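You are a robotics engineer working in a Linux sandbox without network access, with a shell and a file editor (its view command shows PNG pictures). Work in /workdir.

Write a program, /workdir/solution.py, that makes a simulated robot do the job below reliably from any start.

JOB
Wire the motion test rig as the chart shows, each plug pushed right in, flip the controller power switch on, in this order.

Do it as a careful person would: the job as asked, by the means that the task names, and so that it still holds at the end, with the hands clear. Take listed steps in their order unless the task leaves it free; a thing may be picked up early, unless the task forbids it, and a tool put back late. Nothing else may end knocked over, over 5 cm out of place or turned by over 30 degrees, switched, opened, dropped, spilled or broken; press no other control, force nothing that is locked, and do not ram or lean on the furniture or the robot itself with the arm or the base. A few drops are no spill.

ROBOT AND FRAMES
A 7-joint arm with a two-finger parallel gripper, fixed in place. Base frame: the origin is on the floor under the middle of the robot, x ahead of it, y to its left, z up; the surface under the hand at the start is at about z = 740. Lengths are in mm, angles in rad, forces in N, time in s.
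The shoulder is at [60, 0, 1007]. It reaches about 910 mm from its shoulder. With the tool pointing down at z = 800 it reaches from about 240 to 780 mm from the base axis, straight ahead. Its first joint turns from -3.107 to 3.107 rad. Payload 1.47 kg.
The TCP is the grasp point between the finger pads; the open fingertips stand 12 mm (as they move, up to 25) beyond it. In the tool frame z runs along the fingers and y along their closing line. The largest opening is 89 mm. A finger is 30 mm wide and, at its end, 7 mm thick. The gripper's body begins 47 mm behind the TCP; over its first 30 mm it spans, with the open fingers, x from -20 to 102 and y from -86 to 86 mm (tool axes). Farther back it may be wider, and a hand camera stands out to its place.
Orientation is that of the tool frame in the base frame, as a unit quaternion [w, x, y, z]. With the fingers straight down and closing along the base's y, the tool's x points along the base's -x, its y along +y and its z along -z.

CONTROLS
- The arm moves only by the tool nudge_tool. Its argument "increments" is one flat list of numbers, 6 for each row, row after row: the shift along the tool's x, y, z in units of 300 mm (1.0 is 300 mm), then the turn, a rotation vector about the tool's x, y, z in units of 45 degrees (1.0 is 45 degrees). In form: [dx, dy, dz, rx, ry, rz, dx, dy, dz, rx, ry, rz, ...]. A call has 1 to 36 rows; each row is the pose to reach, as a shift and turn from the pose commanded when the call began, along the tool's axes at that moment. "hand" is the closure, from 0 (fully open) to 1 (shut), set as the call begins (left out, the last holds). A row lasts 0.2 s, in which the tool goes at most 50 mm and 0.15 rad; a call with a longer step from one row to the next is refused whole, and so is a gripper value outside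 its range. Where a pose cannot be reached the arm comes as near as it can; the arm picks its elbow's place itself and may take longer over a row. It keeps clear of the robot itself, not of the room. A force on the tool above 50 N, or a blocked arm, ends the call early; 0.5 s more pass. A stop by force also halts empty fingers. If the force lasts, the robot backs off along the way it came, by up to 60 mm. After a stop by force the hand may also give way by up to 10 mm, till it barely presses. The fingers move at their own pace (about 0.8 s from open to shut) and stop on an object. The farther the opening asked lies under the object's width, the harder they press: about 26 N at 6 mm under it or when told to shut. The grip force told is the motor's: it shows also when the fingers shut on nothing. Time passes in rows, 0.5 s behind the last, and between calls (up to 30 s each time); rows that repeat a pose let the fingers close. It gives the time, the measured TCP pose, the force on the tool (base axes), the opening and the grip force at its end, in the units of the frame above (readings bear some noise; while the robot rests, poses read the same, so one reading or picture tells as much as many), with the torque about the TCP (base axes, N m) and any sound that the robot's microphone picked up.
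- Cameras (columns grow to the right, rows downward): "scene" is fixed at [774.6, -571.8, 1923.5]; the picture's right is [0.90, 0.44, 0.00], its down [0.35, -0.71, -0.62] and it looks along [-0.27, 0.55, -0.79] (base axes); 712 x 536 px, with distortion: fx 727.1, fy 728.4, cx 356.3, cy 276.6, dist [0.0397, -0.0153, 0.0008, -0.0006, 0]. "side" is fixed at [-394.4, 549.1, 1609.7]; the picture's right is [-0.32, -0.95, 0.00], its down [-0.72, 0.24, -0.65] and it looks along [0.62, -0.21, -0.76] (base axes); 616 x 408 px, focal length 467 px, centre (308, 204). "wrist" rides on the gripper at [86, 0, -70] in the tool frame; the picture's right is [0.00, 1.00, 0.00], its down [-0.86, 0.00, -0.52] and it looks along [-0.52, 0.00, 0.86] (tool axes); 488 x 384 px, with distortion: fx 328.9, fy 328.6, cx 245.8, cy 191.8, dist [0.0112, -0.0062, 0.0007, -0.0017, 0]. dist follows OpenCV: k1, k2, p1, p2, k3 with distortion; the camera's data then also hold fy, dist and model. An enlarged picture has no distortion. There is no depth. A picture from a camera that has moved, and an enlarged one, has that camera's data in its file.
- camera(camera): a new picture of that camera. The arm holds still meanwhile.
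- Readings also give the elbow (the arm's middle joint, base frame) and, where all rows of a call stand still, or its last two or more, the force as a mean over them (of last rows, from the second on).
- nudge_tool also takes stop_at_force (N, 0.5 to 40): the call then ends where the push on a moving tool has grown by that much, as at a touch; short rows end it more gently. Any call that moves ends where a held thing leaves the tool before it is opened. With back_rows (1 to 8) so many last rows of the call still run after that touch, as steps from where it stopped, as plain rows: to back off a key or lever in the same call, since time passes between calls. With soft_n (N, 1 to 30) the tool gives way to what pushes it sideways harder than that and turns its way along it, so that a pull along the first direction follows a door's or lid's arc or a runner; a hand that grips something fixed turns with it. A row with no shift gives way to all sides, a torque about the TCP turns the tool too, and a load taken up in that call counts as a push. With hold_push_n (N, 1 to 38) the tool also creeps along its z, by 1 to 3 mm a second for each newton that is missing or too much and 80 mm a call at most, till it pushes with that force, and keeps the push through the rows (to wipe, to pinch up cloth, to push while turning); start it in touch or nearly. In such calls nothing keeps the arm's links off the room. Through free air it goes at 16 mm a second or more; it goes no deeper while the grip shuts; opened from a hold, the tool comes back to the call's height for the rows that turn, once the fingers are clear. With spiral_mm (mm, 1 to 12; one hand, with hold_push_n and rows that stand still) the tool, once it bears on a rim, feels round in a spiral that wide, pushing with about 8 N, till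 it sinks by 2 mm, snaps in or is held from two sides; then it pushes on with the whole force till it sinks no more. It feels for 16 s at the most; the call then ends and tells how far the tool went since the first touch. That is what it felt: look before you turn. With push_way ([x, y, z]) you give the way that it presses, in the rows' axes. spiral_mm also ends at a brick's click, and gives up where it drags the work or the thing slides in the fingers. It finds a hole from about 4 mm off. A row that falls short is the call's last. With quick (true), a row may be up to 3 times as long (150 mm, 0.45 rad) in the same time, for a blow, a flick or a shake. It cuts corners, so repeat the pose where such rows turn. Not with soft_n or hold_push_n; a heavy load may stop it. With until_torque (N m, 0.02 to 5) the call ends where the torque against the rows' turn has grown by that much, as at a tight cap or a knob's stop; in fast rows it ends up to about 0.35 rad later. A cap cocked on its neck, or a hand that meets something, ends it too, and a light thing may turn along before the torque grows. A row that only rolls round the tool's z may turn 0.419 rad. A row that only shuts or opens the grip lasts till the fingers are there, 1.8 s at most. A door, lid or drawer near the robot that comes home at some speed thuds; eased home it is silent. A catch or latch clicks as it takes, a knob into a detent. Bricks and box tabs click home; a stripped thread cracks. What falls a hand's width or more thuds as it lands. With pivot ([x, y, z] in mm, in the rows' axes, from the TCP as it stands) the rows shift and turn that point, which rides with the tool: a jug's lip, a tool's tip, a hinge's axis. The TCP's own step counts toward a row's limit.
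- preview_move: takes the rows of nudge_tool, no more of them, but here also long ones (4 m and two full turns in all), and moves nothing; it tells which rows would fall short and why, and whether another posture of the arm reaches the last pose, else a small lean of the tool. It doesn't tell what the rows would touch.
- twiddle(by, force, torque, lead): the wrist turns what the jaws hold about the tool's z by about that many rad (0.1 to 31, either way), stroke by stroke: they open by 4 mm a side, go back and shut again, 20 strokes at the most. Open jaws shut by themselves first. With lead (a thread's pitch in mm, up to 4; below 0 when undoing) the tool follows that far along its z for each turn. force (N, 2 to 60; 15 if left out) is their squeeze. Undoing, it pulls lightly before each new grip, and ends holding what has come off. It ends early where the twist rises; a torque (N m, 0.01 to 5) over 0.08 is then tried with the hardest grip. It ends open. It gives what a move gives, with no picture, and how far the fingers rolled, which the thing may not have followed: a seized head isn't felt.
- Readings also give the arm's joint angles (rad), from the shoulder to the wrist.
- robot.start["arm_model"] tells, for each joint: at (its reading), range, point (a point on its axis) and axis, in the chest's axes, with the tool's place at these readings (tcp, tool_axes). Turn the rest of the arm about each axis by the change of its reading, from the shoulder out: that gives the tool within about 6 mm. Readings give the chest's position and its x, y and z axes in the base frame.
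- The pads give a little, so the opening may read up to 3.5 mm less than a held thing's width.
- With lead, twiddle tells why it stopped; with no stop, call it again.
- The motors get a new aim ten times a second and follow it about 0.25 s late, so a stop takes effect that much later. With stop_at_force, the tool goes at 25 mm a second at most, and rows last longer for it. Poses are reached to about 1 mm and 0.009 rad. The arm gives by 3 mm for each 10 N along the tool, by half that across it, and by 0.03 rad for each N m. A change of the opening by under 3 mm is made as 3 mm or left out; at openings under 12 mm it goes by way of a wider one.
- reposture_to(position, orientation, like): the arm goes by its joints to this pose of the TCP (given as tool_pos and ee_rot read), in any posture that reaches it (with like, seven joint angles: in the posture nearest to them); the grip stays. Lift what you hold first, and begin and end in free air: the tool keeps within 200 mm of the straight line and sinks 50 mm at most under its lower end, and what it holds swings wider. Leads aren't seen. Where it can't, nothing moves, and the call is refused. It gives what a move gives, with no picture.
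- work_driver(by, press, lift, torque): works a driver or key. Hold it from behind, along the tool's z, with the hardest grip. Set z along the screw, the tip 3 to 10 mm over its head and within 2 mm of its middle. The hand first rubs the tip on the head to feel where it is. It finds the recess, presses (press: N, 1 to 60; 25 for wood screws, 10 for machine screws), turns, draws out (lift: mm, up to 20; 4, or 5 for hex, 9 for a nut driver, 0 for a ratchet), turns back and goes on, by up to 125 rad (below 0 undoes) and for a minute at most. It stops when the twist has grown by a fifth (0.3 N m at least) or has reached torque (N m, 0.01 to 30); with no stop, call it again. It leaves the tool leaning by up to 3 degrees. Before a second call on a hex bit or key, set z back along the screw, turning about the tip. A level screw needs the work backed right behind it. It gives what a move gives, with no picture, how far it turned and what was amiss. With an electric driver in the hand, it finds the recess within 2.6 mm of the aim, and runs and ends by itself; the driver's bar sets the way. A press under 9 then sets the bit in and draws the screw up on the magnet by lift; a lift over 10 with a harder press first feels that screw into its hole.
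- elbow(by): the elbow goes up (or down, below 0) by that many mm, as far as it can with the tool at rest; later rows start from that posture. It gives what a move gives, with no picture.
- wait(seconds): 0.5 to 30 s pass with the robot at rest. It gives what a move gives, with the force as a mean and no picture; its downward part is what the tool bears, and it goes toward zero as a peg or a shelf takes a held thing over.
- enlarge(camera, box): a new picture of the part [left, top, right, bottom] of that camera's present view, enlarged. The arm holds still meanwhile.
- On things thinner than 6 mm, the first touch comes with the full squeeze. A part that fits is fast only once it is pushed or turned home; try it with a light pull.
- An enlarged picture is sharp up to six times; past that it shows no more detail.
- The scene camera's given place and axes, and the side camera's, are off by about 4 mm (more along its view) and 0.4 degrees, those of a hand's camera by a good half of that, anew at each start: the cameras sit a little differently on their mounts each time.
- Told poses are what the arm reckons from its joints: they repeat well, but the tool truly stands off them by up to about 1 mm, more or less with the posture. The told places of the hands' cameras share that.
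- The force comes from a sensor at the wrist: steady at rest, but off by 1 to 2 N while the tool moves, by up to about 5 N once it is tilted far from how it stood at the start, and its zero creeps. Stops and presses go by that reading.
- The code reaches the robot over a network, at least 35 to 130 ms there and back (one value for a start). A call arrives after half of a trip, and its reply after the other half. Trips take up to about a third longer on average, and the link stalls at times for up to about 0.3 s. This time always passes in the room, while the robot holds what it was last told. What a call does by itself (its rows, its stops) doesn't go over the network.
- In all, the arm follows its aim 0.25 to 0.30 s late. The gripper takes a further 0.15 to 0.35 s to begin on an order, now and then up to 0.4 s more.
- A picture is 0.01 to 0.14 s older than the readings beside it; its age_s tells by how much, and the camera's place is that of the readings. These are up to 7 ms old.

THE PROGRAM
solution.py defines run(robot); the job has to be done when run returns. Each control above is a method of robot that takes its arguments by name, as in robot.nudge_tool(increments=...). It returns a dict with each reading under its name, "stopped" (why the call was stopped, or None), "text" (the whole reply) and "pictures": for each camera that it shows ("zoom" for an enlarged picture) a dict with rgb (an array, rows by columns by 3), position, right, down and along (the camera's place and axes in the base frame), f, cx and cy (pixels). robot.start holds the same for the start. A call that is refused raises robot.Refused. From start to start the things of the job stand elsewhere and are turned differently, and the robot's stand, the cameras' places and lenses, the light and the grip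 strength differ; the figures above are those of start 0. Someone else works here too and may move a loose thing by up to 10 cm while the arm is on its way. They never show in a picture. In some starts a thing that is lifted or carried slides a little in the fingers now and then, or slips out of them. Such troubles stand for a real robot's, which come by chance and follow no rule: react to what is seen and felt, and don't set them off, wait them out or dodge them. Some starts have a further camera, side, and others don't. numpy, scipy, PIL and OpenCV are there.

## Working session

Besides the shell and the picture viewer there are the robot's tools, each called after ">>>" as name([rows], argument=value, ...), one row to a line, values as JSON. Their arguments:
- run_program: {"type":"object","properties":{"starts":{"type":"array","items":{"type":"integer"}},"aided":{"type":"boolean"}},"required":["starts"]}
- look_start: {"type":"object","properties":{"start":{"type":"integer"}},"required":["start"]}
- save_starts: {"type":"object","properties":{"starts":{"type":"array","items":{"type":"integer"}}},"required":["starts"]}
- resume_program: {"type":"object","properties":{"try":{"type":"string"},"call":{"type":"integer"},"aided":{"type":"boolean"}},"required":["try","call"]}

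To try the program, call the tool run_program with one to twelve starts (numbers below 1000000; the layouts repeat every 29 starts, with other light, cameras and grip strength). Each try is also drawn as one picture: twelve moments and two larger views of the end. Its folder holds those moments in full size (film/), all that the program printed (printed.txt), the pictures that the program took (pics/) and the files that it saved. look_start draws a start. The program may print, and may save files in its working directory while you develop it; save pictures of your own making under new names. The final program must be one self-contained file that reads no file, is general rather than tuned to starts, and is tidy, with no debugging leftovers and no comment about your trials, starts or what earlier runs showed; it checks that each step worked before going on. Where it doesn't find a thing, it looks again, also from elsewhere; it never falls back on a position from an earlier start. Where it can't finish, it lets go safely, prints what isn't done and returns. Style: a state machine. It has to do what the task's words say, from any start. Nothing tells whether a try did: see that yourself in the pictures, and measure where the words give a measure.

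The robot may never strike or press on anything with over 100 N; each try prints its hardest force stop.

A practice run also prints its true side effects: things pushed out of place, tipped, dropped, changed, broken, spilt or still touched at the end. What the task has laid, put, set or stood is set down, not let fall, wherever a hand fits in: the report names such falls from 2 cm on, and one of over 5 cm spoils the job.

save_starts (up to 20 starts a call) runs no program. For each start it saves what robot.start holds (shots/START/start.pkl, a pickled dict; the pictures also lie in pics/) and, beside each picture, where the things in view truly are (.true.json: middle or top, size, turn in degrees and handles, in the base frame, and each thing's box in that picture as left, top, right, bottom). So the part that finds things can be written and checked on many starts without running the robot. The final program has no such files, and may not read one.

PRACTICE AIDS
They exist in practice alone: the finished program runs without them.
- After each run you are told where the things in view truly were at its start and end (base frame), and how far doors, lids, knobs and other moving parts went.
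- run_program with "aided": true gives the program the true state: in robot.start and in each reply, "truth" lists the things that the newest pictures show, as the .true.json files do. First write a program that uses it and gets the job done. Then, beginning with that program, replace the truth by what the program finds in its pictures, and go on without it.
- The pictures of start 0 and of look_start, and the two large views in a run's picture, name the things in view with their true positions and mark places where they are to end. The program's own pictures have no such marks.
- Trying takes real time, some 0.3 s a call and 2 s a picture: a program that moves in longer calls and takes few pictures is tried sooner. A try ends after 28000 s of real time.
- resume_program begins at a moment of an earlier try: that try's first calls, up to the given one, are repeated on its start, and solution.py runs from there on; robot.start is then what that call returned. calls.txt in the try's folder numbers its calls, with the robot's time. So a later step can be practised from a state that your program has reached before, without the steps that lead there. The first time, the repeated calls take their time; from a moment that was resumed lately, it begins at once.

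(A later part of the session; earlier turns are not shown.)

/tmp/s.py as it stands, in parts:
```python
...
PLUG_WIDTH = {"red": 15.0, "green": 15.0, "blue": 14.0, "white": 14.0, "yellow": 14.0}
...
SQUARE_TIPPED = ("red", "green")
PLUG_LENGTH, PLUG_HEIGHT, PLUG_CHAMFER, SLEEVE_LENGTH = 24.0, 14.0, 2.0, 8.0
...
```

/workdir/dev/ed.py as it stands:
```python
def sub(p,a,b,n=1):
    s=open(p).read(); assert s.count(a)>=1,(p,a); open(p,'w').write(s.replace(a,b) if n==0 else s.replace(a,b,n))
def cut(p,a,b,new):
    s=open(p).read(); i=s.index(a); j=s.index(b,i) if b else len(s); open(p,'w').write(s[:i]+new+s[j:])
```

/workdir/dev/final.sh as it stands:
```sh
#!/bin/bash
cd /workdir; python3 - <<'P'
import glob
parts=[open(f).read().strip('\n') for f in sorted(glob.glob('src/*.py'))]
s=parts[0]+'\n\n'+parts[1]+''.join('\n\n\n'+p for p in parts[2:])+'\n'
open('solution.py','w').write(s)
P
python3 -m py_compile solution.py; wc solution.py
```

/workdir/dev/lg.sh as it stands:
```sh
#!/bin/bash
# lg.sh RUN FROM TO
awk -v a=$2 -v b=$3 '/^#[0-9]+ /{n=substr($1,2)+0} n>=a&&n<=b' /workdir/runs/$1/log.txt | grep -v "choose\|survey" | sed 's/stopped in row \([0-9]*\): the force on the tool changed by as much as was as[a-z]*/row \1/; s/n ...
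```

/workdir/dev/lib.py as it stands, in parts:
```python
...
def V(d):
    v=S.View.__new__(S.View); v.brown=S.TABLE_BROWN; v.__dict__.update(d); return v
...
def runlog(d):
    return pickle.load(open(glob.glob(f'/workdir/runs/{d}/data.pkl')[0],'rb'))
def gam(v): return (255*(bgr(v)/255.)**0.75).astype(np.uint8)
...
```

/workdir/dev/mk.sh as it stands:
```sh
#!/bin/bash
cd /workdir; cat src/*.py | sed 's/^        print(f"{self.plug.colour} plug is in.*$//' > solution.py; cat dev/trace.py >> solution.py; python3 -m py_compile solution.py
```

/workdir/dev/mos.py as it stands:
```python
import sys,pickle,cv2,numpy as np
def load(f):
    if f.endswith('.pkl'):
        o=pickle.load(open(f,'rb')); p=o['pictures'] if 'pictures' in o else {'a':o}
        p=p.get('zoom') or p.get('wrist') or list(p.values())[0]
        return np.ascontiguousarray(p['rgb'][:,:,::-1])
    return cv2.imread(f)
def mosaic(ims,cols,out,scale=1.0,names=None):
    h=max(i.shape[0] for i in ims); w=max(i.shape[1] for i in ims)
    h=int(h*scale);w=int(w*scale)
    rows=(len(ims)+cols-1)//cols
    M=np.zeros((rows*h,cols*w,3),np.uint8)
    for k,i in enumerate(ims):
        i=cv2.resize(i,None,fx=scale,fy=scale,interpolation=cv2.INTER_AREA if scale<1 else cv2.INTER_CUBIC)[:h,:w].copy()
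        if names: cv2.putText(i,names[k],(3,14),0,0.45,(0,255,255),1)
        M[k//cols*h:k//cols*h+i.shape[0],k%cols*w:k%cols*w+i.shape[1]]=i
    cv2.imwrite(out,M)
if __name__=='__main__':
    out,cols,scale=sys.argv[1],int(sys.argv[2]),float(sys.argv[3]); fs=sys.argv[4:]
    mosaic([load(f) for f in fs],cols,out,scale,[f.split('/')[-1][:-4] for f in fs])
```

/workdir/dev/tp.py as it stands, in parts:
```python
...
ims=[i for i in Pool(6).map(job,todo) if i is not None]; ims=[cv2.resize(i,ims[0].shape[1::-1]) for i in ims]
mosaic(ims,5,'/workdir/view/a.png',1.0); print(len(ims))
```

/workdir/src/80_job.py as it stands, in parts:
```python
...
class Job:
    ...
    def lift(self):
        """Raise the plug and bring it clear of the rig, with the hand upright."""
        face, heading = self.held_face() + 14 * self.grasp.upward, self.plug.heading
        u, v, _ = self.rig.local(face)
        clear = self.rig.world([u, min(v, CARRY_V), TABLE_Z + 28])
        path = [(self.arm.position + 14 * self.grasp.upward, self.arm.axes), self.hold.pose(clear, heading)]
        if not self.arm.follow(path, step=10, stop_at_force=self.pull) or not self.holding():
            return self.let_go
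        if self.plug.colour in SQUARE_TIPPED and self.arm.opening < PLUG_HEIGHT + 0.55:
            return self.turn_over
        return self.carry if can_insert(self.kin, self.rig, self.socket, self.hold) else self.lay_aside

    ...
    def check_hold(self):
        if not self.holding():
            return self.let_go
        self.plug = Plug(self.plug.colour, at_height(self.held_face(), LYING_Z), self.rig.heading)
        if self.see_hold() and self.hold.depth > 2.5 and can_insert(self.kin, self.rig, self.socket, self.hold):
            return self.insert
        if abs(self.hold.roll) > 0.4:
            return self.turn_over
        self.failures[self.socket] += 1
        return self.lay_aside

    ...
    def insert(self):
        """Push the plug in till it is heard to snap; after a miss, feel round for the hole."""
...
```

```bash
cd /workdir; W=150 dev/lg.sh 060_start294 0 2000 | grep -v "gap #\|carry\| aim "; echo; grep -c thud runs/061_start352/log.txt
```

```text
     table #594 r(446,-176,-55|1.28)
     table #597 r(449,-178,-54|1.13)
#597 1151s grip {'p': 0.0, 'r': 0.0, 'o': 26, 's': 5, 'l': (1.8), 'c': 0.0}
#606 1166s lift 20.5
#609 1183s check_hold ([0.8, 0.3, 0.4], 20.5)
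     held #610 [19.4, 0.0, 20.0] d [3.7, -0.5, -1.5] roll -0.65 pitch 0.0 d 0.016 q 0.73 w 20.5
#610 1183s turn_over 
     #613 STOP row 23  F [-0.2, 1.5, -1.1] z 878.0 w 20.5
     table #629 r(155,-187,-9|1.30)
     table #631 r(156,-187,-9|1.35)
#631 1238s grip {'p': 0.0, 'r': 0.0, 'o': 26, 's': 5, 'l': (1.8), 'c': 0.0}
#636 1250s lift 13.9
#637 1251s turn_over 
     #640 STOP row 24  F [-0.9, 2.2, -1.5] z 877.3 w 13.9
     table #657 r(96,-180,-9|1.37)
     table #659 r(99,-182,-17|1.07)
#659 1304s grip {'p': 0.0, 'r': 0.0, 'o': 26, 's': 5, 'l': (1.8), 'c': 0.0}
#667 1318s lift 19.5
#670 1327s check_hold ([1.1, 0.3, 0.1], 19.5)
     held #671 [20.5, -0.0, 19.5] d [-3.4, 0.0, 2.5] roll -0.61 pitch 0.0 d 0.205 q 0.53 w 19.5
#671 1327s lay_aside 
     #673 STOP row 12  F [-0.6, 0.1, 0.0] z 766.5 w 19.5
     table #685 r(166,-188,-1|1.36)
     table #687 r(167,-190,0|1.26)
#687 1362s grip {'p': 0.0, 'r': -0.0, 'o': 26, 's': 5, 'l': (1.8), 'c': 0.0}
#692 1374s lift 20.1
#695 1382s check_hold ([0.9, 0.3, 0.2], 20.1)
     held #696 [20.1, -0.0, 20.5] d [-0.5, -0.1, 1.9] roll -0.63 pitch 0.0 d 0.144 q 0.54 w 20.1
#696 1382s lay_aside 
     #698 STOP row 12  F [-0.5, -0.4, 0.4] z 767.5 w 20.1
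     table #710 r(104,-168,3|1.36)
     table #712 r(107,-170,-2|1.34)
#712 1418s grip {'p': 0.0, 'r': 0.0, 'o': 26, 's': 5, 'l': (1.8), 'c': 0.0}
#718 1431s lift 20.1
#721 1439s check_hold ([1.1, 0.3, 0.1], 20.1)
     held #722 [20.3, -0.0, 20.5] d [-0.0, 0.0, 1.8] roll -0.64 pitch 0.0 d 0.174 q 0.53 w 20.1
#722 1439s lay_aside 
     #724 STOP row 12  F [-0.6, -0.3, 0.0] z 767.3 w 19.5
     table #736 r(166,-185,-1|1.39)
     table #738 r(167,-187,0|1.27)
#738 1474s grip {'p': 0.0, 'r': 0.0, 'o': 26, 's': 5, 'l': (1.8), 'c': 0.0}
#743 1486s lift 20.1
#746 1494s check_hold ([1.0, 0.3, 0.1], 20.1)
     held #747 [19.9, 0.0, 19.9] d [-0.5, 0.3, 2.2] roll -0.64 pitch 0.0 d 0.156 q 0.53 w 20.1
#747 1494s lay_aside 
     #749 STOP row 12  F [-0.2, -0.3, 0.3] z 766.9 w 19.5
     table #761 r(104,-168,2|1.34)
     table #763 r(108,-171,-2|1.33)
#763 1530s grip {'p': 0.0, 'r': 0.0, 'o': 26, 's': 5, 'l': (1.8), 'c': 0.0}
#769 1542s lift 20.1
#772 1551s check_hold ([0.8, 0.3, 0.3], 20.1)
     held #773 [19.2, -0.0, 20.1] d [-1.7, 0.1, 2.2] roll -0.64 pitch 0.0 d 0.167 q 0.55 w 20.1
#773 1551s lay_aside 
     #775 STOP row 12  F [-0.3, -0.1, 0.5] z 767.0 w 20.1
     table #787 r(165,-186,0|1.36)
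     table #789 r(166,-187,0|1.25)
#789 1586s grip {'p': 0.0, 'r': 0.0, 'o': 26, 's': 5, 'l': (1.8), 'c': 0.0}
#796 1599s lift 20.1
#799 1608s check_hold ([1.0, 0.3, 0.2], 20.1)
     held #800 [20.0, 0.0, 20.0] d [-0.5, 0.0, 1.7] roll -0.65 pitch 0.0 d 0.132 q 0.55 w 20.1
#800 1608s lay_aside 
     table #814 r(105,-167,2|1.36)
     table #816 r(108,-170,-2|1.31)
#816 1642s grip {'p': 0.0, 'r': 0.0, 'o': 26, 's': 5, 'l': (1.8), 'c': 0.0}
#821 1654s lift 20.1
#824 1662s check_hold ([1.2, 0.3, -0.0], 20.1)
     held #825 [19.7, 0.0, 19.7] d [-0.5, 0.2, 1.8] roll -0.64 pitch 0.0 d 0.168 q 0.54 w 20.1
#825 1662s lay_aside 
     #827 STOP row 12  F [-0.4, -0.1, 0.1] z 766.6 w 20.1
     table #839 r(167,-185,0|1.38)
     table #850 r(167,-185,0|1.39)
     table #860 r(167,-185,0|1.39)
     table #869 r(167,-185,0|1.39)
#869 1726s finish 
#870 1730s report 

0
```

```bash
cd /workdir/dev && python3 - <<'E'
from lib import *
ims=[]
for e in runlog('060_start294'):
    if e[0]=='held':
        im=gam(V(e[2])); cv2.putText(im,f'held {e[1]}',(4,14),0,0.5,(0,255,255),1); ims.append(im)
T=[e for e in runlog('060_start294') if e[0]=='table' and len(e[2])==1]
for e in T[:1]+T[-3:]:
    im=gam(V(e[2][0])); cv2.putText(im,f'table {e[1]}',(4,14),0,0.5,(0,255,255),1); ims.append(im)
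mosaic(ims[:12],4,'/workdir/view/a.png',0.62)
E
```

```text
(no output)
```

View /workdir/view/a.png

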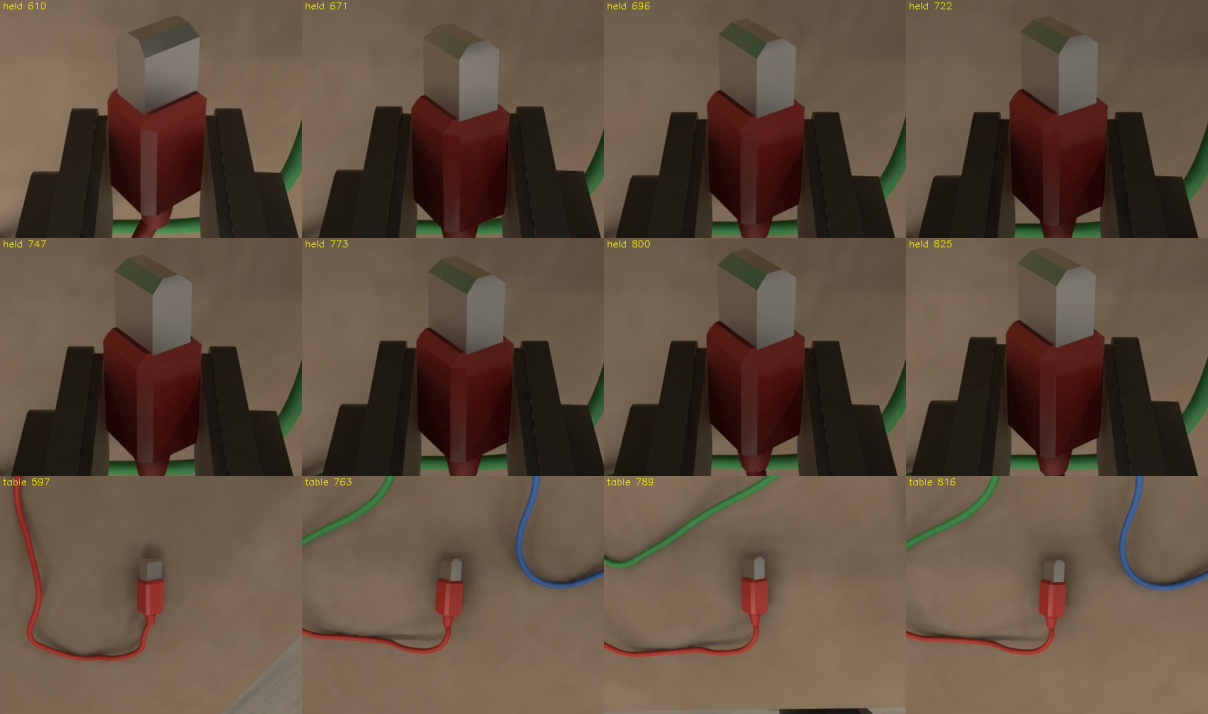

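```bash
cd /workdir && python3 - <<'E'
import glob,re,numpy as np
W=[]
for f in sorted(glob.glob('runs/0[3-6][0-9]_*/log.txt')):
    if int(f[5:8])<36: continue
    L=open(f).read().split('\n'); col=None
    for i,l in enumerate(L):
        m=re.match(r"#\d+ \d+s aim \('(\w+)'",l)
        if m: col=m[1]
        m=re.match(r"#(\d+) \d+s lift (\S+)",l)
        if m and col in('red','green'):
            W.append(float(m[2]))
            if float(m[2])>16 and '294' not in f:
                print(f[5:-8],m[1],col,m[2],[re.sub(r'.*roll','roll',x) if 'held' in x else x.split()[2] for x in L[i+1:i+9] if 'held' in x or x.startswith('#')])
print(len(W),np.histogram(W,[0,14.55,16,18.5,23])[0])
E
```

```text
049_start178 582 green 19.5 ['carry', 'check_hold', 'roll 0.56 pitch 0.0 d 0.072 q 0.58 w 19.5', 'insert', 'back_off']
355 [ 17 315   4  19]
```

```bash
cd /workdir && python3 - <<'E'
import sys; sys.path.insert(0,'dev')
from ed import *
p='src/80_job.py'
sub(p,'''        if abs(self.hold.roll) > 0.4:
            return self.turn_over
''','')
sub(p,'''        if self.plug.colour in SQUARE_TIPPED and self.arm.opening < PLUG_HEIGHT + 0.55:
            return self.turn_over
''','''        held_flat = PLUG_HEIGHT + 0.55 <= self.arm.opening < PLUG_WIDTH[self.plug.colour] + 3
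        if self.plug.colour in SQUARE_TIPPED and not held_flat:
            return self.turn_over
''')
E
diff old/src12/80_job.py src/80_job.py; python3 dev/res.py 053_start294:583
```

```text
233c233,234
<         if self.plug.colour in SQUARE_TIPPED and self.arm.opening < PLUG_HEIGHT + 0.55:
---
>         held_flat = PLUG_HEIGHT + 0.55 <= self.arm.opening < PLUG_WIDTH[self.plug.colour] + 3
>         if self.plug.colour in SQUARE_TIPPED and not held_flat:
265,266d265
<         if abs(self.hold.roll) > 0.4:
<             return self.turn_over
334c333
<         if abs(arm.axes[2, 1]) > 0.3:    # a rolled hand first draws back from under the plug
---
>         if abs(arm.axes[2, 1]) > 0.3:    # a rolled hand would carry the plug up on its lower finger
335a335
>             arm.move(arm.position, tool_axes(heading_of(arm.axes)), swing=0.1, stop_at_force=7)
053_start294:583 filled 9
```

>>> resume_program(try="053_start294", call=583)

```text
start 294: the program ran to its end; ended at 1507 s after 181 calls; force stops 0; side effects: none; picture: runs/062_start294/film.png
truly, at the start (base frame, mm): red lead middle [36.0, 542.0, 746.0]; red plug middle [-101.0, 667.0, 747.0], turned 51.0 degrees; red plug middle [186.0, 434.0, 747.0], turned -129.0 degrees; green lead middle [106.0, 491.0, 747.0]; green plug middle [-52.0, 587.0, 747.0], turned 59.0 degrees; green plug middle [266.0, 397.0, 747.0], turned -121.0 degrees; blue lead middle [118.0, 408.0, 743.0]; blue plug middle [7.0, 555.0, 747.0], turned 37.0 degrees; blue plug middle [228.0, 262.0, 747.0], turned -143.0 degrees; white lead middle [530.0, 142.0, 744.0]; white plug middle [370.0, 233.0, 747.0], turned 68.0 degrees; white plug middle [672.0, 23.0, 747.0], turned -136.0 degrees; yellow lead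 middle [451.0, 260.0, 743.0]; yellow plug middle [352.0, 415.0, 747.0], turned 36.0 degrees; yellow plug middle [551.0, 104.0, 747.0], turned -141.0 degrees; controller power switch middle [448.0, 405.0, 818.0], turned to -0.0 degrees (shut 0.0, open 50.0)
truly, at the end (base frame, mm): red lead middle [171.0, 510.0, 761.0]; red plug middle [182.0, 622.0, 778.0], turned -44.0 degrees; red plug middle [304.0, 500.0, 777.0], turned 135.0 degrees; green lead middle [205.0, 467.0, 760.0]; green plug middle [244.0, 561.0, 778.0], turned -45.0 degrees; green plug middle [335.0, 469.0, 778.0], turned -46.0 degrees; blue lead middle [354.0, 320.0, 759.0]; blue plug middle [366.0, 437.0, 778.0], turned -45.0 degrees; blue plug middle [484.0, 318.0, 778.0], turned -45.0 degrees; white lead middle [408.0, 274.0, 759.0]; white plug middle [398.0, 407.0, 778.0], turned -45.0 degrees; white plug middle [539.0, 266.0, 778.0], turned -45.0 degrees; yellow lead middle [453.0, 238.0, 758.0]; yellow plug middle [429.0, 376.0, 778.0], turned -45.0 degrees; yellow plug middle [588.0, 217.0, 778.0], turned -45.0 degrees; controller power switch middle [456.0, 414.0, 818.0], turned to 50.0 degrees (shut 0.0, open 50.0)
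truly, parts that move: controller power switch turns from 0 (shut) to 50 (open) degrees: -0 at the start, -0 to 50 on the way, 50 at the end
the controller is switched on
1507 {'survey': 6, 'turn_over': 4, 'insert': 1} {'controller X': 4}
```

```bash
cd /workdir && d=$(ls runs | tail -1); dev/sum.sh $d; grep -c thud runs/$d/log.txt
```

```text
== 062_start294
#594 X w20.5 #607:turn_over
#626 X w13.9 #637:turn_over
#656 X w18.8 #666:turn_over
#686 X w20.1 #697:turn_over
#716 X w15.2 ok | 1468s inspect 3.5 3.5 3.0 3.5 3.0 3.0 3.5 3.5 3.25 3.25
#752 1481s flip_switch
#763 1504s finish
0
```

```bash
cd /workdir && cp -r src old/src13 && dev/mk.sh
```

```text
(no output)
```

>>> run_program(starts=[613,618,630,631,633,635,637,611,622,628])

```text
start 613: the program ran to its end; ended at 849 s after 467 calls; force stops 1, the hardest at 50 N; side effects: none; picture: runs/063_start613/film.png
truly, at the start (base frame, mm): red lead middle [36.0, 542.0, 746.0]; red plug middle [-101.0, 667.0, 747.0], turned 51.0 degrees; red plug middle [186.0, 434.0, 747.0], turned -129.0 degrees; green lead middle [106.0, 491.0, 747.0]; green plug middle [-52.0, 587.0, 747.0], turned 59.0 degrees; green plug middle [266.0, 397.0, 747.0], turned -121.0 degrees; blue lead middle [118.0, 408.0, 743.0]; blue plug middle [7.0, 555.0, 747.0], turned 37.0 degrees; blue plug middle [228.0, 262.0, 747.0], turned -143.0 degrees; white lead middle [530.0, 142.0, 744.0]; white plug middle [370.0, 233.0, 747.0], turned 68.0 degrees; white plug middle [672.0, 23.0, 747.0], turned -136.0 degrees; yellow lead middle [451.0, 260.0, 743.0]; yellow plug middle [352.0, 415.0, 747.0], turned 36.0 degrees; yellow plug middle [551.0, 104.0, 747.0], turned -141.0 degrees; controller power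 switch middle [448.0, 405.0, 818.0], turned to -0.0 degrees (shut 0.0, open 50.0)
truly, at the end (base frame, mm): red lead middle [179.0, 496.0, 761.0]; red plug middle [182.0, 623.0, 778.0], turned -44.0 degrees; red plug middle [304.0, 500.0, 777.0], turned -45.0 degrees; green lead middle [232.0, 442.0, 762.0]; green plug middle [244.0, 561.0, 778.0], turned -45.0 degrees; green plug middle [336.0, 469.0, 778.0], turned -45.0 degrees; blue lead middle [354.0, 320.0, 758.0]; blue plug middle [365.0, 436.0, 777.0], turned -45.0 degrees; blue plug middle [484.0, 317.0, 778.0], turned -45.0 degrees; white lead middle [409.0, 273.0, 759.0]; white plug middle [398.0, 407.0, 778.0], turned -45.0 degrees; white plug middle [539.0, 266.0, 778.0], turned -45.0 degrees; yellow lead middle [453.0, 238.0, 758.0]; yellow plug middle [429.0, 376.0, 778.0], turned -45.0 degrees; yellow plug middle [588.0, 217.0, 778.0], turned -45.0 degrees; controller power switch middle [456.0, 414.0, 818.0], turned to 50.0 degrees (shut 0.0, open 50.0)
truly, parts that move: controller power switch turns from 0 (shut) to 50 (open) degrees: -0 at the start, -0 to 50 on the way, 50 at the end
the controller is switched on
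849 {'survey': 15, 'insert': 10, 'lay_aside': 4} {'controller FAN': 0.5, 'Y motor': 0.25, 'controller X': 0.25}

start 618: the program ran to its end; ended at 685 s after 380 calls; force stops 0; side effects: none; picture: runs/063_start618/film.png
truly, at the start (base frame, mm): red lead middle [353.0, 356.0, 743.0]; red plug middle [351.0, 541.0, 747.0], turned 0.0 degrees; red plug middle [355.0, 171.0, 747.0], turned -180.0 degrees; green lead middle [515.0, 269.0, 750.0]; green plug middle [509.0, 455.0, 747.0], turned 1.0 degrees; green plug middle [516.0, 85.0, 747.0], turned -179.0 degrees; blue lead middle [564.0, 403.0, 743.0]; blue plug middle [642.0, 569.0, 747.0], turned -18.0 degrees; blue plug middle [528.0, 221.0, 747.0], turned 162.0 degrees; white lead middle [454.0, -25.0, 743.0]; white plug middle [509.0, 152.0, 747.0], turned -17.0 degrees; white plug middle [399.0, -202.0, 747.0], turned 163.0 degrees; yellow lead middle [559.0, -166.0, 743.0]; yellow plug middle [529.0, 17.0, 747.0], turned 9.0 degrees; yellow plug middle [589.0, -349.0, 747.0], turned -171.0 degrees; controller power switch middle [603.0, 70.0, 818.0], turned to -0.0 degrees (shut 0.0, open 50.0)
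truly, at the end (base frame, mm): red lead middle [478.0, 325.0, 760.0]; red plug middle [569.0, 412.0, 778.0], turned -90.0 degrees; red plug middle [569.0, 238.0, 778.0], turned -90.0 degrees; green lead middle [474.0, 263.0, 764.0]; green plug middle [569.0, 324.0, 778.0], turned -90.0 degrees; green plug middle [569.0, 194.0, 778.0], turned -90.0 degrees; blue lead middle [474.0, 87.0, 758.0]; blue plug middle [567.0, 150.0, 777.0], turned -90.0 degrees; blue plug middle [567.0, -18.0, 778.0], turned -90.0 degrees; white lead middle [482.0, 5.0, 759.0]; white plug middle [569.0, 106.0, 778.0], turned -90.0 degrees; white plug middle [569.0, -93.0, 778.0], turned -90.0 degrees; yellow lead middle [489.0, -54.0, 758.0]; yellow plug middle [569.0, 62.0, 778.0], turned -90.0 degrees; yellow plug middle [569.0, -163.0, 778.0], turned -90.0 degrees; controller power switch middle [615.0, 70.0, 818.0], turned to 50.0 degrees (shut 0.0, open 50.0)
truly, parts that move: controller power switch turns from 0 (shut) to 50 (open) degrees: -0 at the start, -0 to 50 on the way, 50 at the end
the controller is switched on
685 {'survey': 11, 'insert': 10} {}

start 630: the program ran to its end; ended at 755 s after 421 calls; force stops 0; side effects: none; picture: runs/063_start630/film.png
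truly, at the start (base frame, mm): red lead middle [421.0, 407.0, 744.0]; red plug middle [481.0, 581.0, 747.0], turned -17.0 degrees; red plug middle [375.0, 230.0, 747.0], turned 170.0 degrees; green lead middle [439.0, 373.0, 744.0]; green plug middle [432.0, 555.0, 747.0], turned -5.0 degrees; green plug middle [460.0, 190.0, 747.0], turned -176.0 degrees; blue lead middle [505.0, 294.0, 743.0]; blue plug middle [481.0, 475.0, 747.0], turned 8.0 degrees; blue plug middle [530.0, 112.0, 747.0], turned -172.0 degrees; white lead middle [425.0, -164.0, 747.0]; white plug middle [379.0, 17.0, 747.0], turned 15.0 degrees; white plug middle [474.0, -342.0, 747.0], turned -165.0 degrees; yellow lead middle [446.0, -77.0, 743.0]; yellow plug middle [449.0, 108.0, 747.0], turned -1.0 degrees; yellow plug middle [444.0, -263.0, 747.0], turned 179.0 degrees; controller power switch middle [603.0, 70.0, 818.0], turned to -0.0 degrees (shut 0.0, open 50.0)
truly, at the end (base frame, mm): red lead middle [478.0, 328.0, 758.0]; red plug middle [569.0, 412.0, 778.0], turned -90.0 degrees; red plug middle [569.0, 238.0, 778.0], turned -90.0 degrees; green lead middle [474.0, 268.0, 758.0]; green plug middle [569.0, 324.0, 778.0], turned -91.0 degrees; green plug middle [569.0, 194.0, 778.0], turned -90.0 degrees; blue lead middle [478.0, 67.0, 758.0]; blue plug middle [567.0, 150.0, 778.0], turned -90.0 degrees; blue plug middle [567.0, -18.0, 778.0], turned -90.0 degrees; white lead middle [482.0, 4.0, 765.0]; white plug middle [569.0, 106.0, 778.0], turned -90.0 degrees; white plug middle [569.0, -93.0, 778.0], turned -90.0 degrees; yellow lead middle [489.0, -49.0, 758.0]; yellow plug middle [569.0, 62.0, 778.0], turned -90.0 degrees; yellow plug middle [569.0, -163.0, 778.0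], turned -90.0 degrees; controller power switch middle [615.0, 70.0, 818.0], turned to 50.0 degrees (shut 0.0, open 50.0)
truly, parts that move: controller power switch turns from 0 (shut) to 50 (open) degrees: -0 at the start, -0 to 50 on the way, 50 at the end
the controller is switched on
755 {'survey': 13, 'tug': 1, 'lay_aside': 1, 'insert': 10} {'bed probe': 0.5, 'controller PROBE': 0.25}

start 631: the program ran to its end; ended at 707 s after 404 calls; force stops 0; side effects: none; picture: runs/063_start631/film.png
truly, at the start (base frame, mm): red lead middle [219.0, 450.0, 745.0]; red plug middle [104.0, 594.0, 747.0], turned 41.0 degrees; red plug middle [345.0, 314.0, 747.0], turned -139.0 degrees; green lead middle [145.0, 524.0, 743.0]; green plug middle [37.0, 676.0, 747.0], turned 40.0 degrees; green plug middle [276.0, 394.0, 747.0], turned -140.0 degrees; blue lead middle [231.0, 595.0, 743.0]; blue plug middle [140.0, 755.0, 747.0], turned 30.0 degrees; blue plug middle [321.0, 436.0, 747.0], turned -150.0 degrees; white lead middle [443.0, 164.0, 743.0]; white plug middle [301.0, 283.0, 747.0], turned 50.0 degrees; white plug middle [585.0, 45.0, 747.0], turned -130.0 degrees; yellow lead middle [569.0, 144.0, 743.0]; yellow plug middle [459.0, 292.0, 747.0], turned 37.0 degrees; yellow plug middle [680.0, -5.0, 747.0], turned -143.0 degrees; controller power switch middle [518.0, 405.0, 818.0], turned to -0.0 degrees (shut 0.0, open 50.0)
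truly, at the end (base frame, mm): red lead middle [250.0, 496.0, 759.0]; red plug middle [252.0, 623.0, 778.0], turned -44.0 degrees; red plug middle [375.0, 500.0, 778.0], turned -45.0 degrees; green lead middle [287.0, 453.0, 758.0]; green plug middle [314.0, 561.0, 777.0], turned -45.0 degrees; green plug middle [406.0, 469.0, 778.0], turned -45.0 degrees; blue lead middle [431.0, 315.0, 759.0]; blue plug middle [436.0, 436.0, 778.0], turned -45.0 degrees; blue plug middle [555.0, 318.0, 777.0], turned -45.0 degrees; white lead middle [478.0, 274.0, 759.0]; white plug middle [469.0, 407.0, 778.0], turned -45.0 degrees; white plug middle [610.0, 266.0, 778.0], turned -45.0 degrees; yellow lead middle [524.0, 237.0, 758.0]; yellow plug middle [500.0, 376.0, 778.0], turned -45.0 degrees; controller power switch middle [527.0, 414.0, 818.0], turned to 50.0 degrees (shut 0.0, open 50.0)
truly, parts that move: controller power switch turns from 0 (shut) to 50 (open) degrees: -0 at the start, -0 to 50 on the way, 50 at the end
the controller is switched on
706 {'survey': 11, 'insert': 10, 'reseat': 1} {}

start 633: the program ran to its end; ended at 703 s after 387 calls; force stops 0; side effects: none; picture: runs/063_start633/film.png
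truly, at the start (base frame, mm): red lead middle [148.0, 435.0, 743.0]; red plug middle [14.0, 562.0, 747.0], turned 47.0 degrees; red plug middle [283.0, 308.0, 747.0], turned -133.0 degrees; green lead middle [165.0, 470.0, 743.0]; green plug middle [34.0, 600.0, 747.0], turned 45.0 degrees; green plug middle [296.0, 339.0, 747.0], turned -135.0 degrees; blue lead middle [265.0, 554.0, 743.0]; blue plug middle [182.0, 717.0, 747.0], turned 27.0 degrees; blue plug middle [348.0, 390.0, 747.0], turned -153.0 degrees; white lead middle [461.0, 137.0, 743.0]; white plug middle [360.0, 292.0, 747.0], turned 33.0 degrees; white plug middle [562.0, -19.0, 747.0], turned -147.0 degrees; yellow lead middle [523.0, 150.0, 743.0]; yellow plug middle [410.0, 297.0, 747.0], turned 38.0 degrees; yellow plug middle [636.0, 3.0, 747.0], turned -142.0 degrees; controller power switch middle [518.0, 405.0, 818.0], turned to -0.0 degrees (shut 0.0, open 50.0)
truly, at the end (base frame, mm): red lead middle [249.0, 497.0, 761.0]; red plug middle [252.0, 623.0, 778.0], turned -45.0 degrees; red plug middle [375.0, 500.0, 778.0], turned -45.0 degrees; green lead middle [290.0, 451.0, 758.0]; green plug middle [314.0, 561.0, 778.0], turned -45.0 degrees; green plug middle [406.0, 469.0, 778.0], turned -45.0 degrees; blue lead middle [432.0, 314.0, 759.0]; blue plug middle [436.0, 436.0, 778.0], turned -45.0 degrees; blue plug middle [555.0, 318.0, 778.0], turned -45.0 degrees; white lead middle [478.0, 274.0, 759.0]; white plug middle [469.0, 407.0, 778.0], turned -45.0 degrees; white plug middle [610.0, 266.0, 778.0], turned -45.0 degrees; yellow lead middle [524.0, 238.0, 758.0]; yellow plug middle [500.0, 376.0, 778.0], turned -45.0 degrees; yellow plug middle [659.0, 217.0, 778.0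], turned -45.0 degrees; controller power switch middle [527.0, 414.0, 818.0], turned to 50.0 degrees (shut 0.0, open 50.0)
truly, parts that move: controller power switch turns from 0 (shut) to 50 (open) degrees: -0 at the start, -0 to 50 on the way, 50 at the end
the controller is switched on
702 {'survey': 11, 'insert': 10, 'reseat': 1} {}

start 635: the program ran to its end; ended at 757 s after 424 calls; force stops 0; side effects: none; picture: runs/063_start635/film.png
truly, at the start (base frame, mm): red lead middle [-21.0, 489.0, 743.0]; red plug middle [-155.0, 616.0, 747.0], turned 47.0 degrees; red plug middle [114.0, 362.0, 747.0], turned -133.0 degrees; green lead middle [175.0, 568.0, 743.0]; green plug middle [54.0, 708.0, 747.0], turned 41.0 degrees; green plug middle [294.0, 427.0, 747.0], turned -139.0 degrees; blue lead middle [188.0, 547.0, 744.0]; blue plug middle [40.0, 654.0, 747.0], turned 54.0 degrees; blue plug middle [337.0, 440.0, 747.0], turned -126.0 degrees; white lead middle [426.0, 199.0, 744.0]; white plug middle [256.0, 272.0, 747.0], turned 64.0 degrees; white plug middle [594.0, 121.0, 747.0], turned -119.0 degrees; yellow lead middle [458.0, 195.0, 743.0]; yellow plug middle [356.0, 348.0, 747.0], turned 34.0 degrees; yellow plug middle [557.0, 39.0, 747.0], turned -144.0 degrees; controller power switch middle [412.0, 441.0, 818.0], turned to -0.0 degrees (shut 0.0, open 50.0)
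truly, at the end (base frame, mm): red lead middle [143.0, 532.0, 761.0]; red plug middle [146.0, 658.0, 778.0], turned -45.0 degrees; red plug middle [269.0, 535.0, 778.0], turned -45.0 degrees; green lead middle [201.0, 478.0, 755.0]; green plug middle [209.0, 596.0, 778.0], turned -45.0 degrees; green plug middle [301.0, 504.0, 778.0], turned -44.0 degrees; blue lead middle [327.0, 372.0, 758.0]; blue plug middle [330.0, 472.0, 778.0], turned -45.0 degrees; blue plug middle [449.0, 353.0, 778.0], turned -45.0 degrees; white lead middle [382.0, 306.0, 760.0]; white plug middle [363.0, 442.0, 778.0], turned -45.0 degrees; white plug middle [504.0, 302.0, 778.0], turned -45.0 degrees; yellow lead middle [417.0, 275.0, 760.0]; yellow plug middle [394.0, 411.0, 778.0], turned -45.0 degrees; yellow plug middle [553.0, 252.0, 778.0], turned -45.0 degrees; controller power switch middle [421.0, 449.0, 818.0], turned to 50.0 degrees (shut 0.0, open 50.0)
truly, parts that move: controller power switch turns from 0 (shut) to 50 (open) degrees: -0 at the start, -0 to 50 on the way, 50 at the end
the controller is switched on
756 {'survey': 12, 'insert': 10, 'lay_aside': 1, 'reseat': 1} {'controller FAN': 0.25}

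start 637: the program ran to its end; ended at 692 s after 376 calls; force stops 0; side effects: none; picture: runs/063_start637/film.png
truly, at the start (base frame, mm): red lead middle [32.0, 553.0, 743.0]; red plug middle [-66.0, 710.0, 747.0], turned 32.0 degrees; red plug middle [130.0, 396.0, 747.0], turned -148.0 degrees; green lead middle [61.0, 403.0, 743.0]; green plug middle [-69.0, 534.0, 747.0], turned 45.0 degrees; green plug middle [192.0, 271.0, 747.0], turned -135.0 degrees; blue lead middle [194.0, 587.0, 743.0]; blue plug middle [103.0, 748.0, 747.0], turned 35.0 degrees; blue plug middle [314.0, 448.0, 747.0], turned -145.0 degrees; white lead middle [447.0, 246.0, 743.0]; white plug middle [316.0, 376.0, 747.0], turned 45.0 degrees; white plug middle [579.0, 115.0, 747.0], turned -135.0 degrees; yellow lead middle [352.0, 292.0, 743.0]; yellow plug middle [232.0, 433.0, 747.0], turned 40.0 degrees; yellow plug middle [473.0, 151.0, 747.0], turned -140.0 degrees; controller power switch middle [412.0, 441.0, 818.0], turned to -0.0 degrees (shut 0.0, open 50.0)
truly, at the end (base frame, mm): red lead middle [143.0, 533.0, 758.0]; red plug middle [146.0, 658.0, 778.0], turned -45.0 degrees; red plug middle [269.0, 535.0, 778.0], turned -45.0 degrees; green lead middle [184.0, 486.0, 759.0]; green plug middle [208.0, 596.0, 778.0], turned -45.0 degrees; green plug middle [300.0, 504.0, 778.0], turned -45.0 degrees; blue lead middle [322.0, 353.0, 760.0]; blue plug middle [330.0, 472.0, 778.0], turned -45.0 degrees; blue plug middle [449.0, 353.0, 778.0], turned -45.0 degrees; white lead middle [373.0, 310.0, 758.0]; white plug middle [363.0, 442.0, 778.0], turned -45.0 degrees; white plug middle [504.0, 301.0, 778.0], turned -45.0 degrees;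 yellow lead middle [416.0, 272.0, 762.0]; yellow plug middle [394.0, 411.0, 778.0], turned -45.0 degrees; yellow plug middle [553.0, 252.0, 778.0], turned -45.0 degrees; controller power switch middle [421.0, 449.0, 818.0], turned to 50.0 degrees (shut 0.0, open 50.0)
truly, parts that move: controller power switch turns from 0 (shut) to 50 (open) degrees: -0 at the start, -0 to 50 on the way, 50 at the end
the controller is switched on
691 {'survey': 11, 'insert': 10} {}

start 611: the program ran to its end; ended at 769 s after 427 calls; force stops 0; side effects: none; picture: runs/063_start611/film.png
truly, at the start (base frame, mm): red lead middle [255.0, 421.0, 743.0]; red plug middle [91.0, 507.0, 747.0], turned 63.0 degrees; red plug middle [418.0, 334.0, 747.0], turned -118.0 degrees; green lead middle [165.0, 436.0, 743.0]; green plug middle [50.0, 581.0, 747.0], turned 38.0 degrees; green plug middle [280.0, 291.0, 747.0], turned -142.0 degrees; blue lead middle [319.0, 538.0, 743.0]; blue plug middle [211.0, 684.0, 747.0], turned 38.0 degrees; blue plug middle [437.0, 396.0, 747.0], turned -142.0 degrees; white lead middle [484.0, 309.0, 743.0]; white plug middle [343.0, 427.0, 747.0], turned 50.0 degrees; white plug middle [626.0, 191.0, 747.0], turned -132.0 degrees; yellow lead middle [564.0, 162.0, 743.0]; yellow plug middle [495.0, 330.0, 747.0], turned 17.0 degrees; yellow plug middle [648.0, -2.0, 747.0], turned -156.0 degrees; controller power switch middle [518.0, 405.0, 818.0], turned to -0.0 degrees (shut 0.0, open 50.0)
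truly, at the end (base frame, mm): red lead middle [283.0, 491.0, 757.0]; red plug middle [252.0, 623.0, 778.0], turned -44.0 degrees; red plug middle [376.0, 500.0, 778.0], turned -44.0 degrees; green lead middle [289.0, 452.0, 760.0]; green plug middle [314.0, 561.0, 778.0], turned -45.0 degrees; green plug middle [406.0, 469.0, 778.0], turned -45.0 degrees; blue lead middle [433.0, 376.0, 770.0]; blue plug middle [436.0, 437.0, 778.0], turned -47.0 degrees; blue plug middle [555.0, 318.0, 778.0], turned -47.0 degrees; white lead middle [485.0, 272.0, 757.0]; white plug middle [469.0, 407.0, 778.0], turned -45.0 degrees; white plug middle [610.0, 266.0, 778.0], turned -45.0 degrees; yellow lead middle [525.0, 236.0, 762.0]; yellow plug middle [500.0, 376.0, 778.0], turned -45.0 degrees; yellow plug middle [659.0, 217.0, 778.0], turned -45.0 degrees; controller power switch middle [527.0, 413.0, 818.0], turned to 50.0 degrees (shut 0.0, open 50.0)
truly, parts that move: controller power switch turns from 0 (shut) to 50 (open) degrees: -0 at the start, -0 to 50 on the way, 50 at the end
the controller is switched on
769 {'survey': 13, 'insert': 11, 'tug': 1} {'controller PROBE': 1, 'controller STOP': 0.5}

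start 622: the program ran to its end; ended at 855 s after 485 calls; force stops 0; side effects: none; picture: runs/063_start622/film.png
truly, at the start (base frame, mm): red lead middle [150.0, 417.0, 743.0]; red plug middle [13.0, 542.0, 747.0], turned 48.0 degrees; red plug middle [286.0, 292.0, 747.0], turned -133.0 degrees; green lead middle [254.0, 505.0, 744.0]; green plug middle [94.0, 598.0, 747.0], turned 60.0 degrees; green plug middle [415.0, 413.0, 747.0], turned -120.0 degrees; blue lead middle [252.0, 589.0, 743.0]; blue plug middle [170.0, 753.0, 747.0], turned 27.0 degrees; blue plug middle [338.0, 428.0, 748.0], turned -150.0 degrees; white lead middle [560.0, 215.0, 744.0]; white plug middle [431.0, 344.0, 747.0], turned 44.0 degrees; white plug middle [684.0, 80.0, 747.0], turned -139.0 degrees; yellow lead middle [609.0, 170.0, 744.0]; yellow plug middle [462.0, 282.0, 747.0], turned 50.0 degrees; yellow plug middle [761.0, 65.0, 747.0], turned -123.0 degrees; controller power switch middle [554.0, 370.0, 818.0], turned to -0.0 degrees (shut 0.0, open 50.0)
truly, at the end (base frame, mm): red lead middle [284.0, 462.0, 762.0]; red plug middle [288.0, 588.0, 778.0], turned -45.0 degrees; red plug middle [411.0, 465.0, 778.0], turned -45.0 degrees; green lead middle [328.0, 414.0, 761.0]; green plug middle [350.0, 525.0, 778.0], turned -45.0 degrees; green plug middle [442.0, 433.0, 778.0], turned -45.0 degrees; blue lead middle [464.0, 281.0, 759.0]; blue plug middle [472.0, 401.0, 778.0], turned -45.0 degrees; blue plug middle [590.0, 282.0, 778.0], turned -45.0 degrees; white lead middle [516.0, 239.0, 758.0]; white plug middle [504.0, 372.0, 778.0], turned -45.0 degrees; white plug middle [645.0, 231.0, 778.0], turned -45.0 degrees; yellow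 lead middle [565.0, 201.0, 761.0]; yellow plug middle [536.0, 340.0, 778.0], turned -45.0 degrees; yellow plug middle [694.0, 181.0, 778.0], turned -45.0 degrees; controller power switch middle [562.0, 378.0, 818.0], turned to 50.0 degrees (shut 0.0, open 50.0)
truly, parts that move: controller power switch turns from 0 (shut) to 50 (open) degrees: -0 at the start, -0 to 50 on the way, 50 at the end
the controller is switched on
854 {'survey': 13, 'insert': 10, 'lay_aside': 1, 'turn_over': 1, 'reseat': 2} {'fan': 0.25, 'Y motor': 1}

start 628: the program ran to its end; ended at 729 s after 406 calls; force stops 0; side effects: none; picture: runs/063_start628/film.png
truly, at the start (base frame, mm): red lead middle [56.0, 438.0, 743.0]; red plug middle [-74.0, 570.0, 747.0], turned 45.0 degrees; red plug middle [186.0, 307.0, 747.0], turned -135.0 degrees; green lead middle [233.0, 477.0, 744.0]; green plug middle [131.0, 631.0, 747.0], turned 34.0 degrees; green plug middle [335.0, 323.0, 747.0], turned -146.0 degrees; blue lead middle [152.0, 544.0, 744.0]; blue plug middle [2.0, 650.0, 747.0], turned 55.0 degrees; blue plug middle [301.0, 438.0, 747.0], turned -126.0 degrees; white lead middle [397.0, 119.0, 743.0]; white plug middle [260.0, 243.0, 747.0], turned 48.0 degrees; white plug middle [534.0, -6.0, 747.0], turned -132.0 degrees; yellow lead middle [517.0, 213.0, 743.0]; yellow plug middle [378.0, 335.0, 747.0], turned 49.0 degrees; yellow plug middle [657.0, 91.0, 747.0], turned -131.0 degrees; controller power switch middle [483.0, 370.0, 818.0], turned to -0.0 degrees (shut 0.0, open 50.0)
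truly, at the end (base frame, mm): red lead middle [214.0, 461.0, 760.0]; red plug middle [217.0, 587.0, 778.0], turned -45.0 degrees; red plug middle [340.0, 465.0, 777.0], turned -45.0 degrees; green lead middle [269.0, 403.0, 762.0]; green plug middle [279.0, 525.0, 778.0], turned 135.0 degrees; green plug middle [371.0, 434.0, 778.0], turned 135.0 degrees; blue lead middle [381.0, 316.0, 766.0]; blue plug middle [400.0, 401.0, 778.0], turned -47.0 degrees; blue plug middle [519.0, 283.0, 778.0], turned -47.0 degrees; white lead middle [443.0, 239.0, 760.0]; white plug middle [434.0, 372.0, 778.0], turned -45.0 degrees; white plug middle [574.0, 231.0, 778.0], turned -45.0 degrees; yellow lead middle [489.0, 202.0, 759.0]; yellow plug middle [465.0, 340.0, 778.0], turned -45.0 degrees; yellow plug middle [624.0, 181.0, 778.0], turned -45.0 degrees; controller power switch middle [491.0, 378.0, 818.0], turned to 50.0 degrees (shut 0.0, open 50.0)
truly, parts that move: controller power switch turns from 0 (shut) to 50 (open) degrees: -0 at the start, -0 to 50 on the way, 50 at the end
the controller is switched on
729 {'survey': 11, 'insert': 10, 'reseat': 1} {}
```

```bash
cd /workdir && dev/final.sh; grep -H "thud\|heard: pop\|Traceback" runs/063_*/log.txt | cut -c1-140; for d in runs/063_*; do echo "$d $(grep -c ' let_go' $d/log.txt) let_go, $(grep -c ' back_off' $d/log.txt) back_off, $(grep -c ' reseat' $d/log.txt) reseat"; done
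```

```text
 1802 10583 88312 solution.py
runs/063_start611 0 let_go, 1 back_off, 0 reseat
runs/063_start613 0 let_go, 0 back_off, 0 reseat
runs/063_start618 0 let_go, 0 back_off, 0 reseat
runs/063_start622 0 let_go, 0 back_off, 2 reseat
runs/063_start628 0 let_go, 0 back_off, 1 reseat
runs/063_start630 0 let_go, 0 back_off, 0 reseat
runs/063_start631 0 let_go, 0 back_off, 1 reseat
runs/063_start633 0 let_go, 0 back_off, 1 reseat
runs/063_start635 0 let_go, 0 back_off, 1 reseat
runs/063_start637 0 let_go, 0 back_off, 0 reseat
```

```bash
cd /workdir; grep -n -B9 -A8 "passed its limit" runs/063_start613/log.txt | grep -v "choose\|survey" | cut -c1-190; dev/sum.sh 063_start631 063_start611 | cut -c1-330; cd dev; python3 - <<'E'
from lib import *
ims=[]
for e in [e for e in runlog('063_start631') if e[0]=='gap'][-10:]:
    im=gam(V(e[2])); cv2.putText(im,e[4],(6,30),0,1,(0,255,255),2); ims.append(im)
mosaic(ims,5,'/workdir/view/a.png',0.5)
E
```

```text
116-#256 474s release 
118-     table #269 b(108,-177,58|1.25) g(389,-214,103|1.19) r(371,-190,80|1.24) r(49,-188,-48|1.05)
120-#269 494s aim ('green', 'Y motor', 1.19)
121-     table #271 g(386,-213,102|1.30) r(371,-188,78|1.34)
122-#271 499s grip {'p': 0.0, 'r': -0.2, 'o': np.float64(22.0), 's': -16, 'l': np.float64(1.6), 'c': 4.7}
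123-#278 513s lift 15.5
124-#279 515s lay_aside 
125:     #281 STOP stopped in row 6: the force on the tool passed its limit at 50 N (the   F [0.0, 0.0, 0.1] z 779.3 w 0.0
127-     table #293 b(108,-177,58|1.26) g(345,-150,64|1.24) r(370,-183,73|1.29) r(49,-188,-46|1.09)
129-#293 541s aim ('green', 'Y motor', 1.24)
130-     table #295 g(343,-150,64|1.30) r(370,-183,73|1.36)
131-#295 546s grip {'p': 0.12, 'r': -0.0, 'o': 26, 's': 5, 'l': np.float64(1.8), 'c': 0.2}
132-#301 558s lift 14.9
133-#302 560s carry 
== 063_start631
#23 bed probe w14.0 ok | PROBE w14.0 ok | end stop w14.0 q0.58 ok | STOP w14.0 ok | fan w14.0 ok | FAN w14.0 ok | X motor g(p0.12,o21,s11,c1.1) w14.8 ok | X w15.1 ok | Y w14.8 ok | Y motor w14.8 ok | 634s inspect 1.75 2.25 1.75 1.25 1.5 1.25 1.25 1.5 0.5 0.75 #366:reseat F[-0.1,1.3]
#376 672s inspect 1.75 2.0 1.75 1.25 1.5 1.25 1.25 1.25 0.5 1.0
#393 682s flip_switch
#403 704s finish
== 063_start611
#22 fan g(r0.2,l1.6,c0.8) w14.0 ok | FAN w14.0 ok | X w14.8 ok | X motor w14.8 ok | end stop w14.3 ok | bed probe w14.0 ok | PROBE g(o24,l6,c1.5) w14.0 F[-1.0,2.6] None
#261 Y motor w14.8 ok | PROBE g(p0.12,o21,s11,c1.1) w14.0 ok | STOP(0.0) #329:tug ([159,-82],[10,-109],0,by,[-157,-65]) PT2.9
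#349 Y w14.8 ok | STOP w14.0 ok | 733s inspect 1.0 0.5 1.25 1.0 1.0 0.75 0.5 0.75 0.75 1.25
#415 744s flip_switch
#426 766s finish
```

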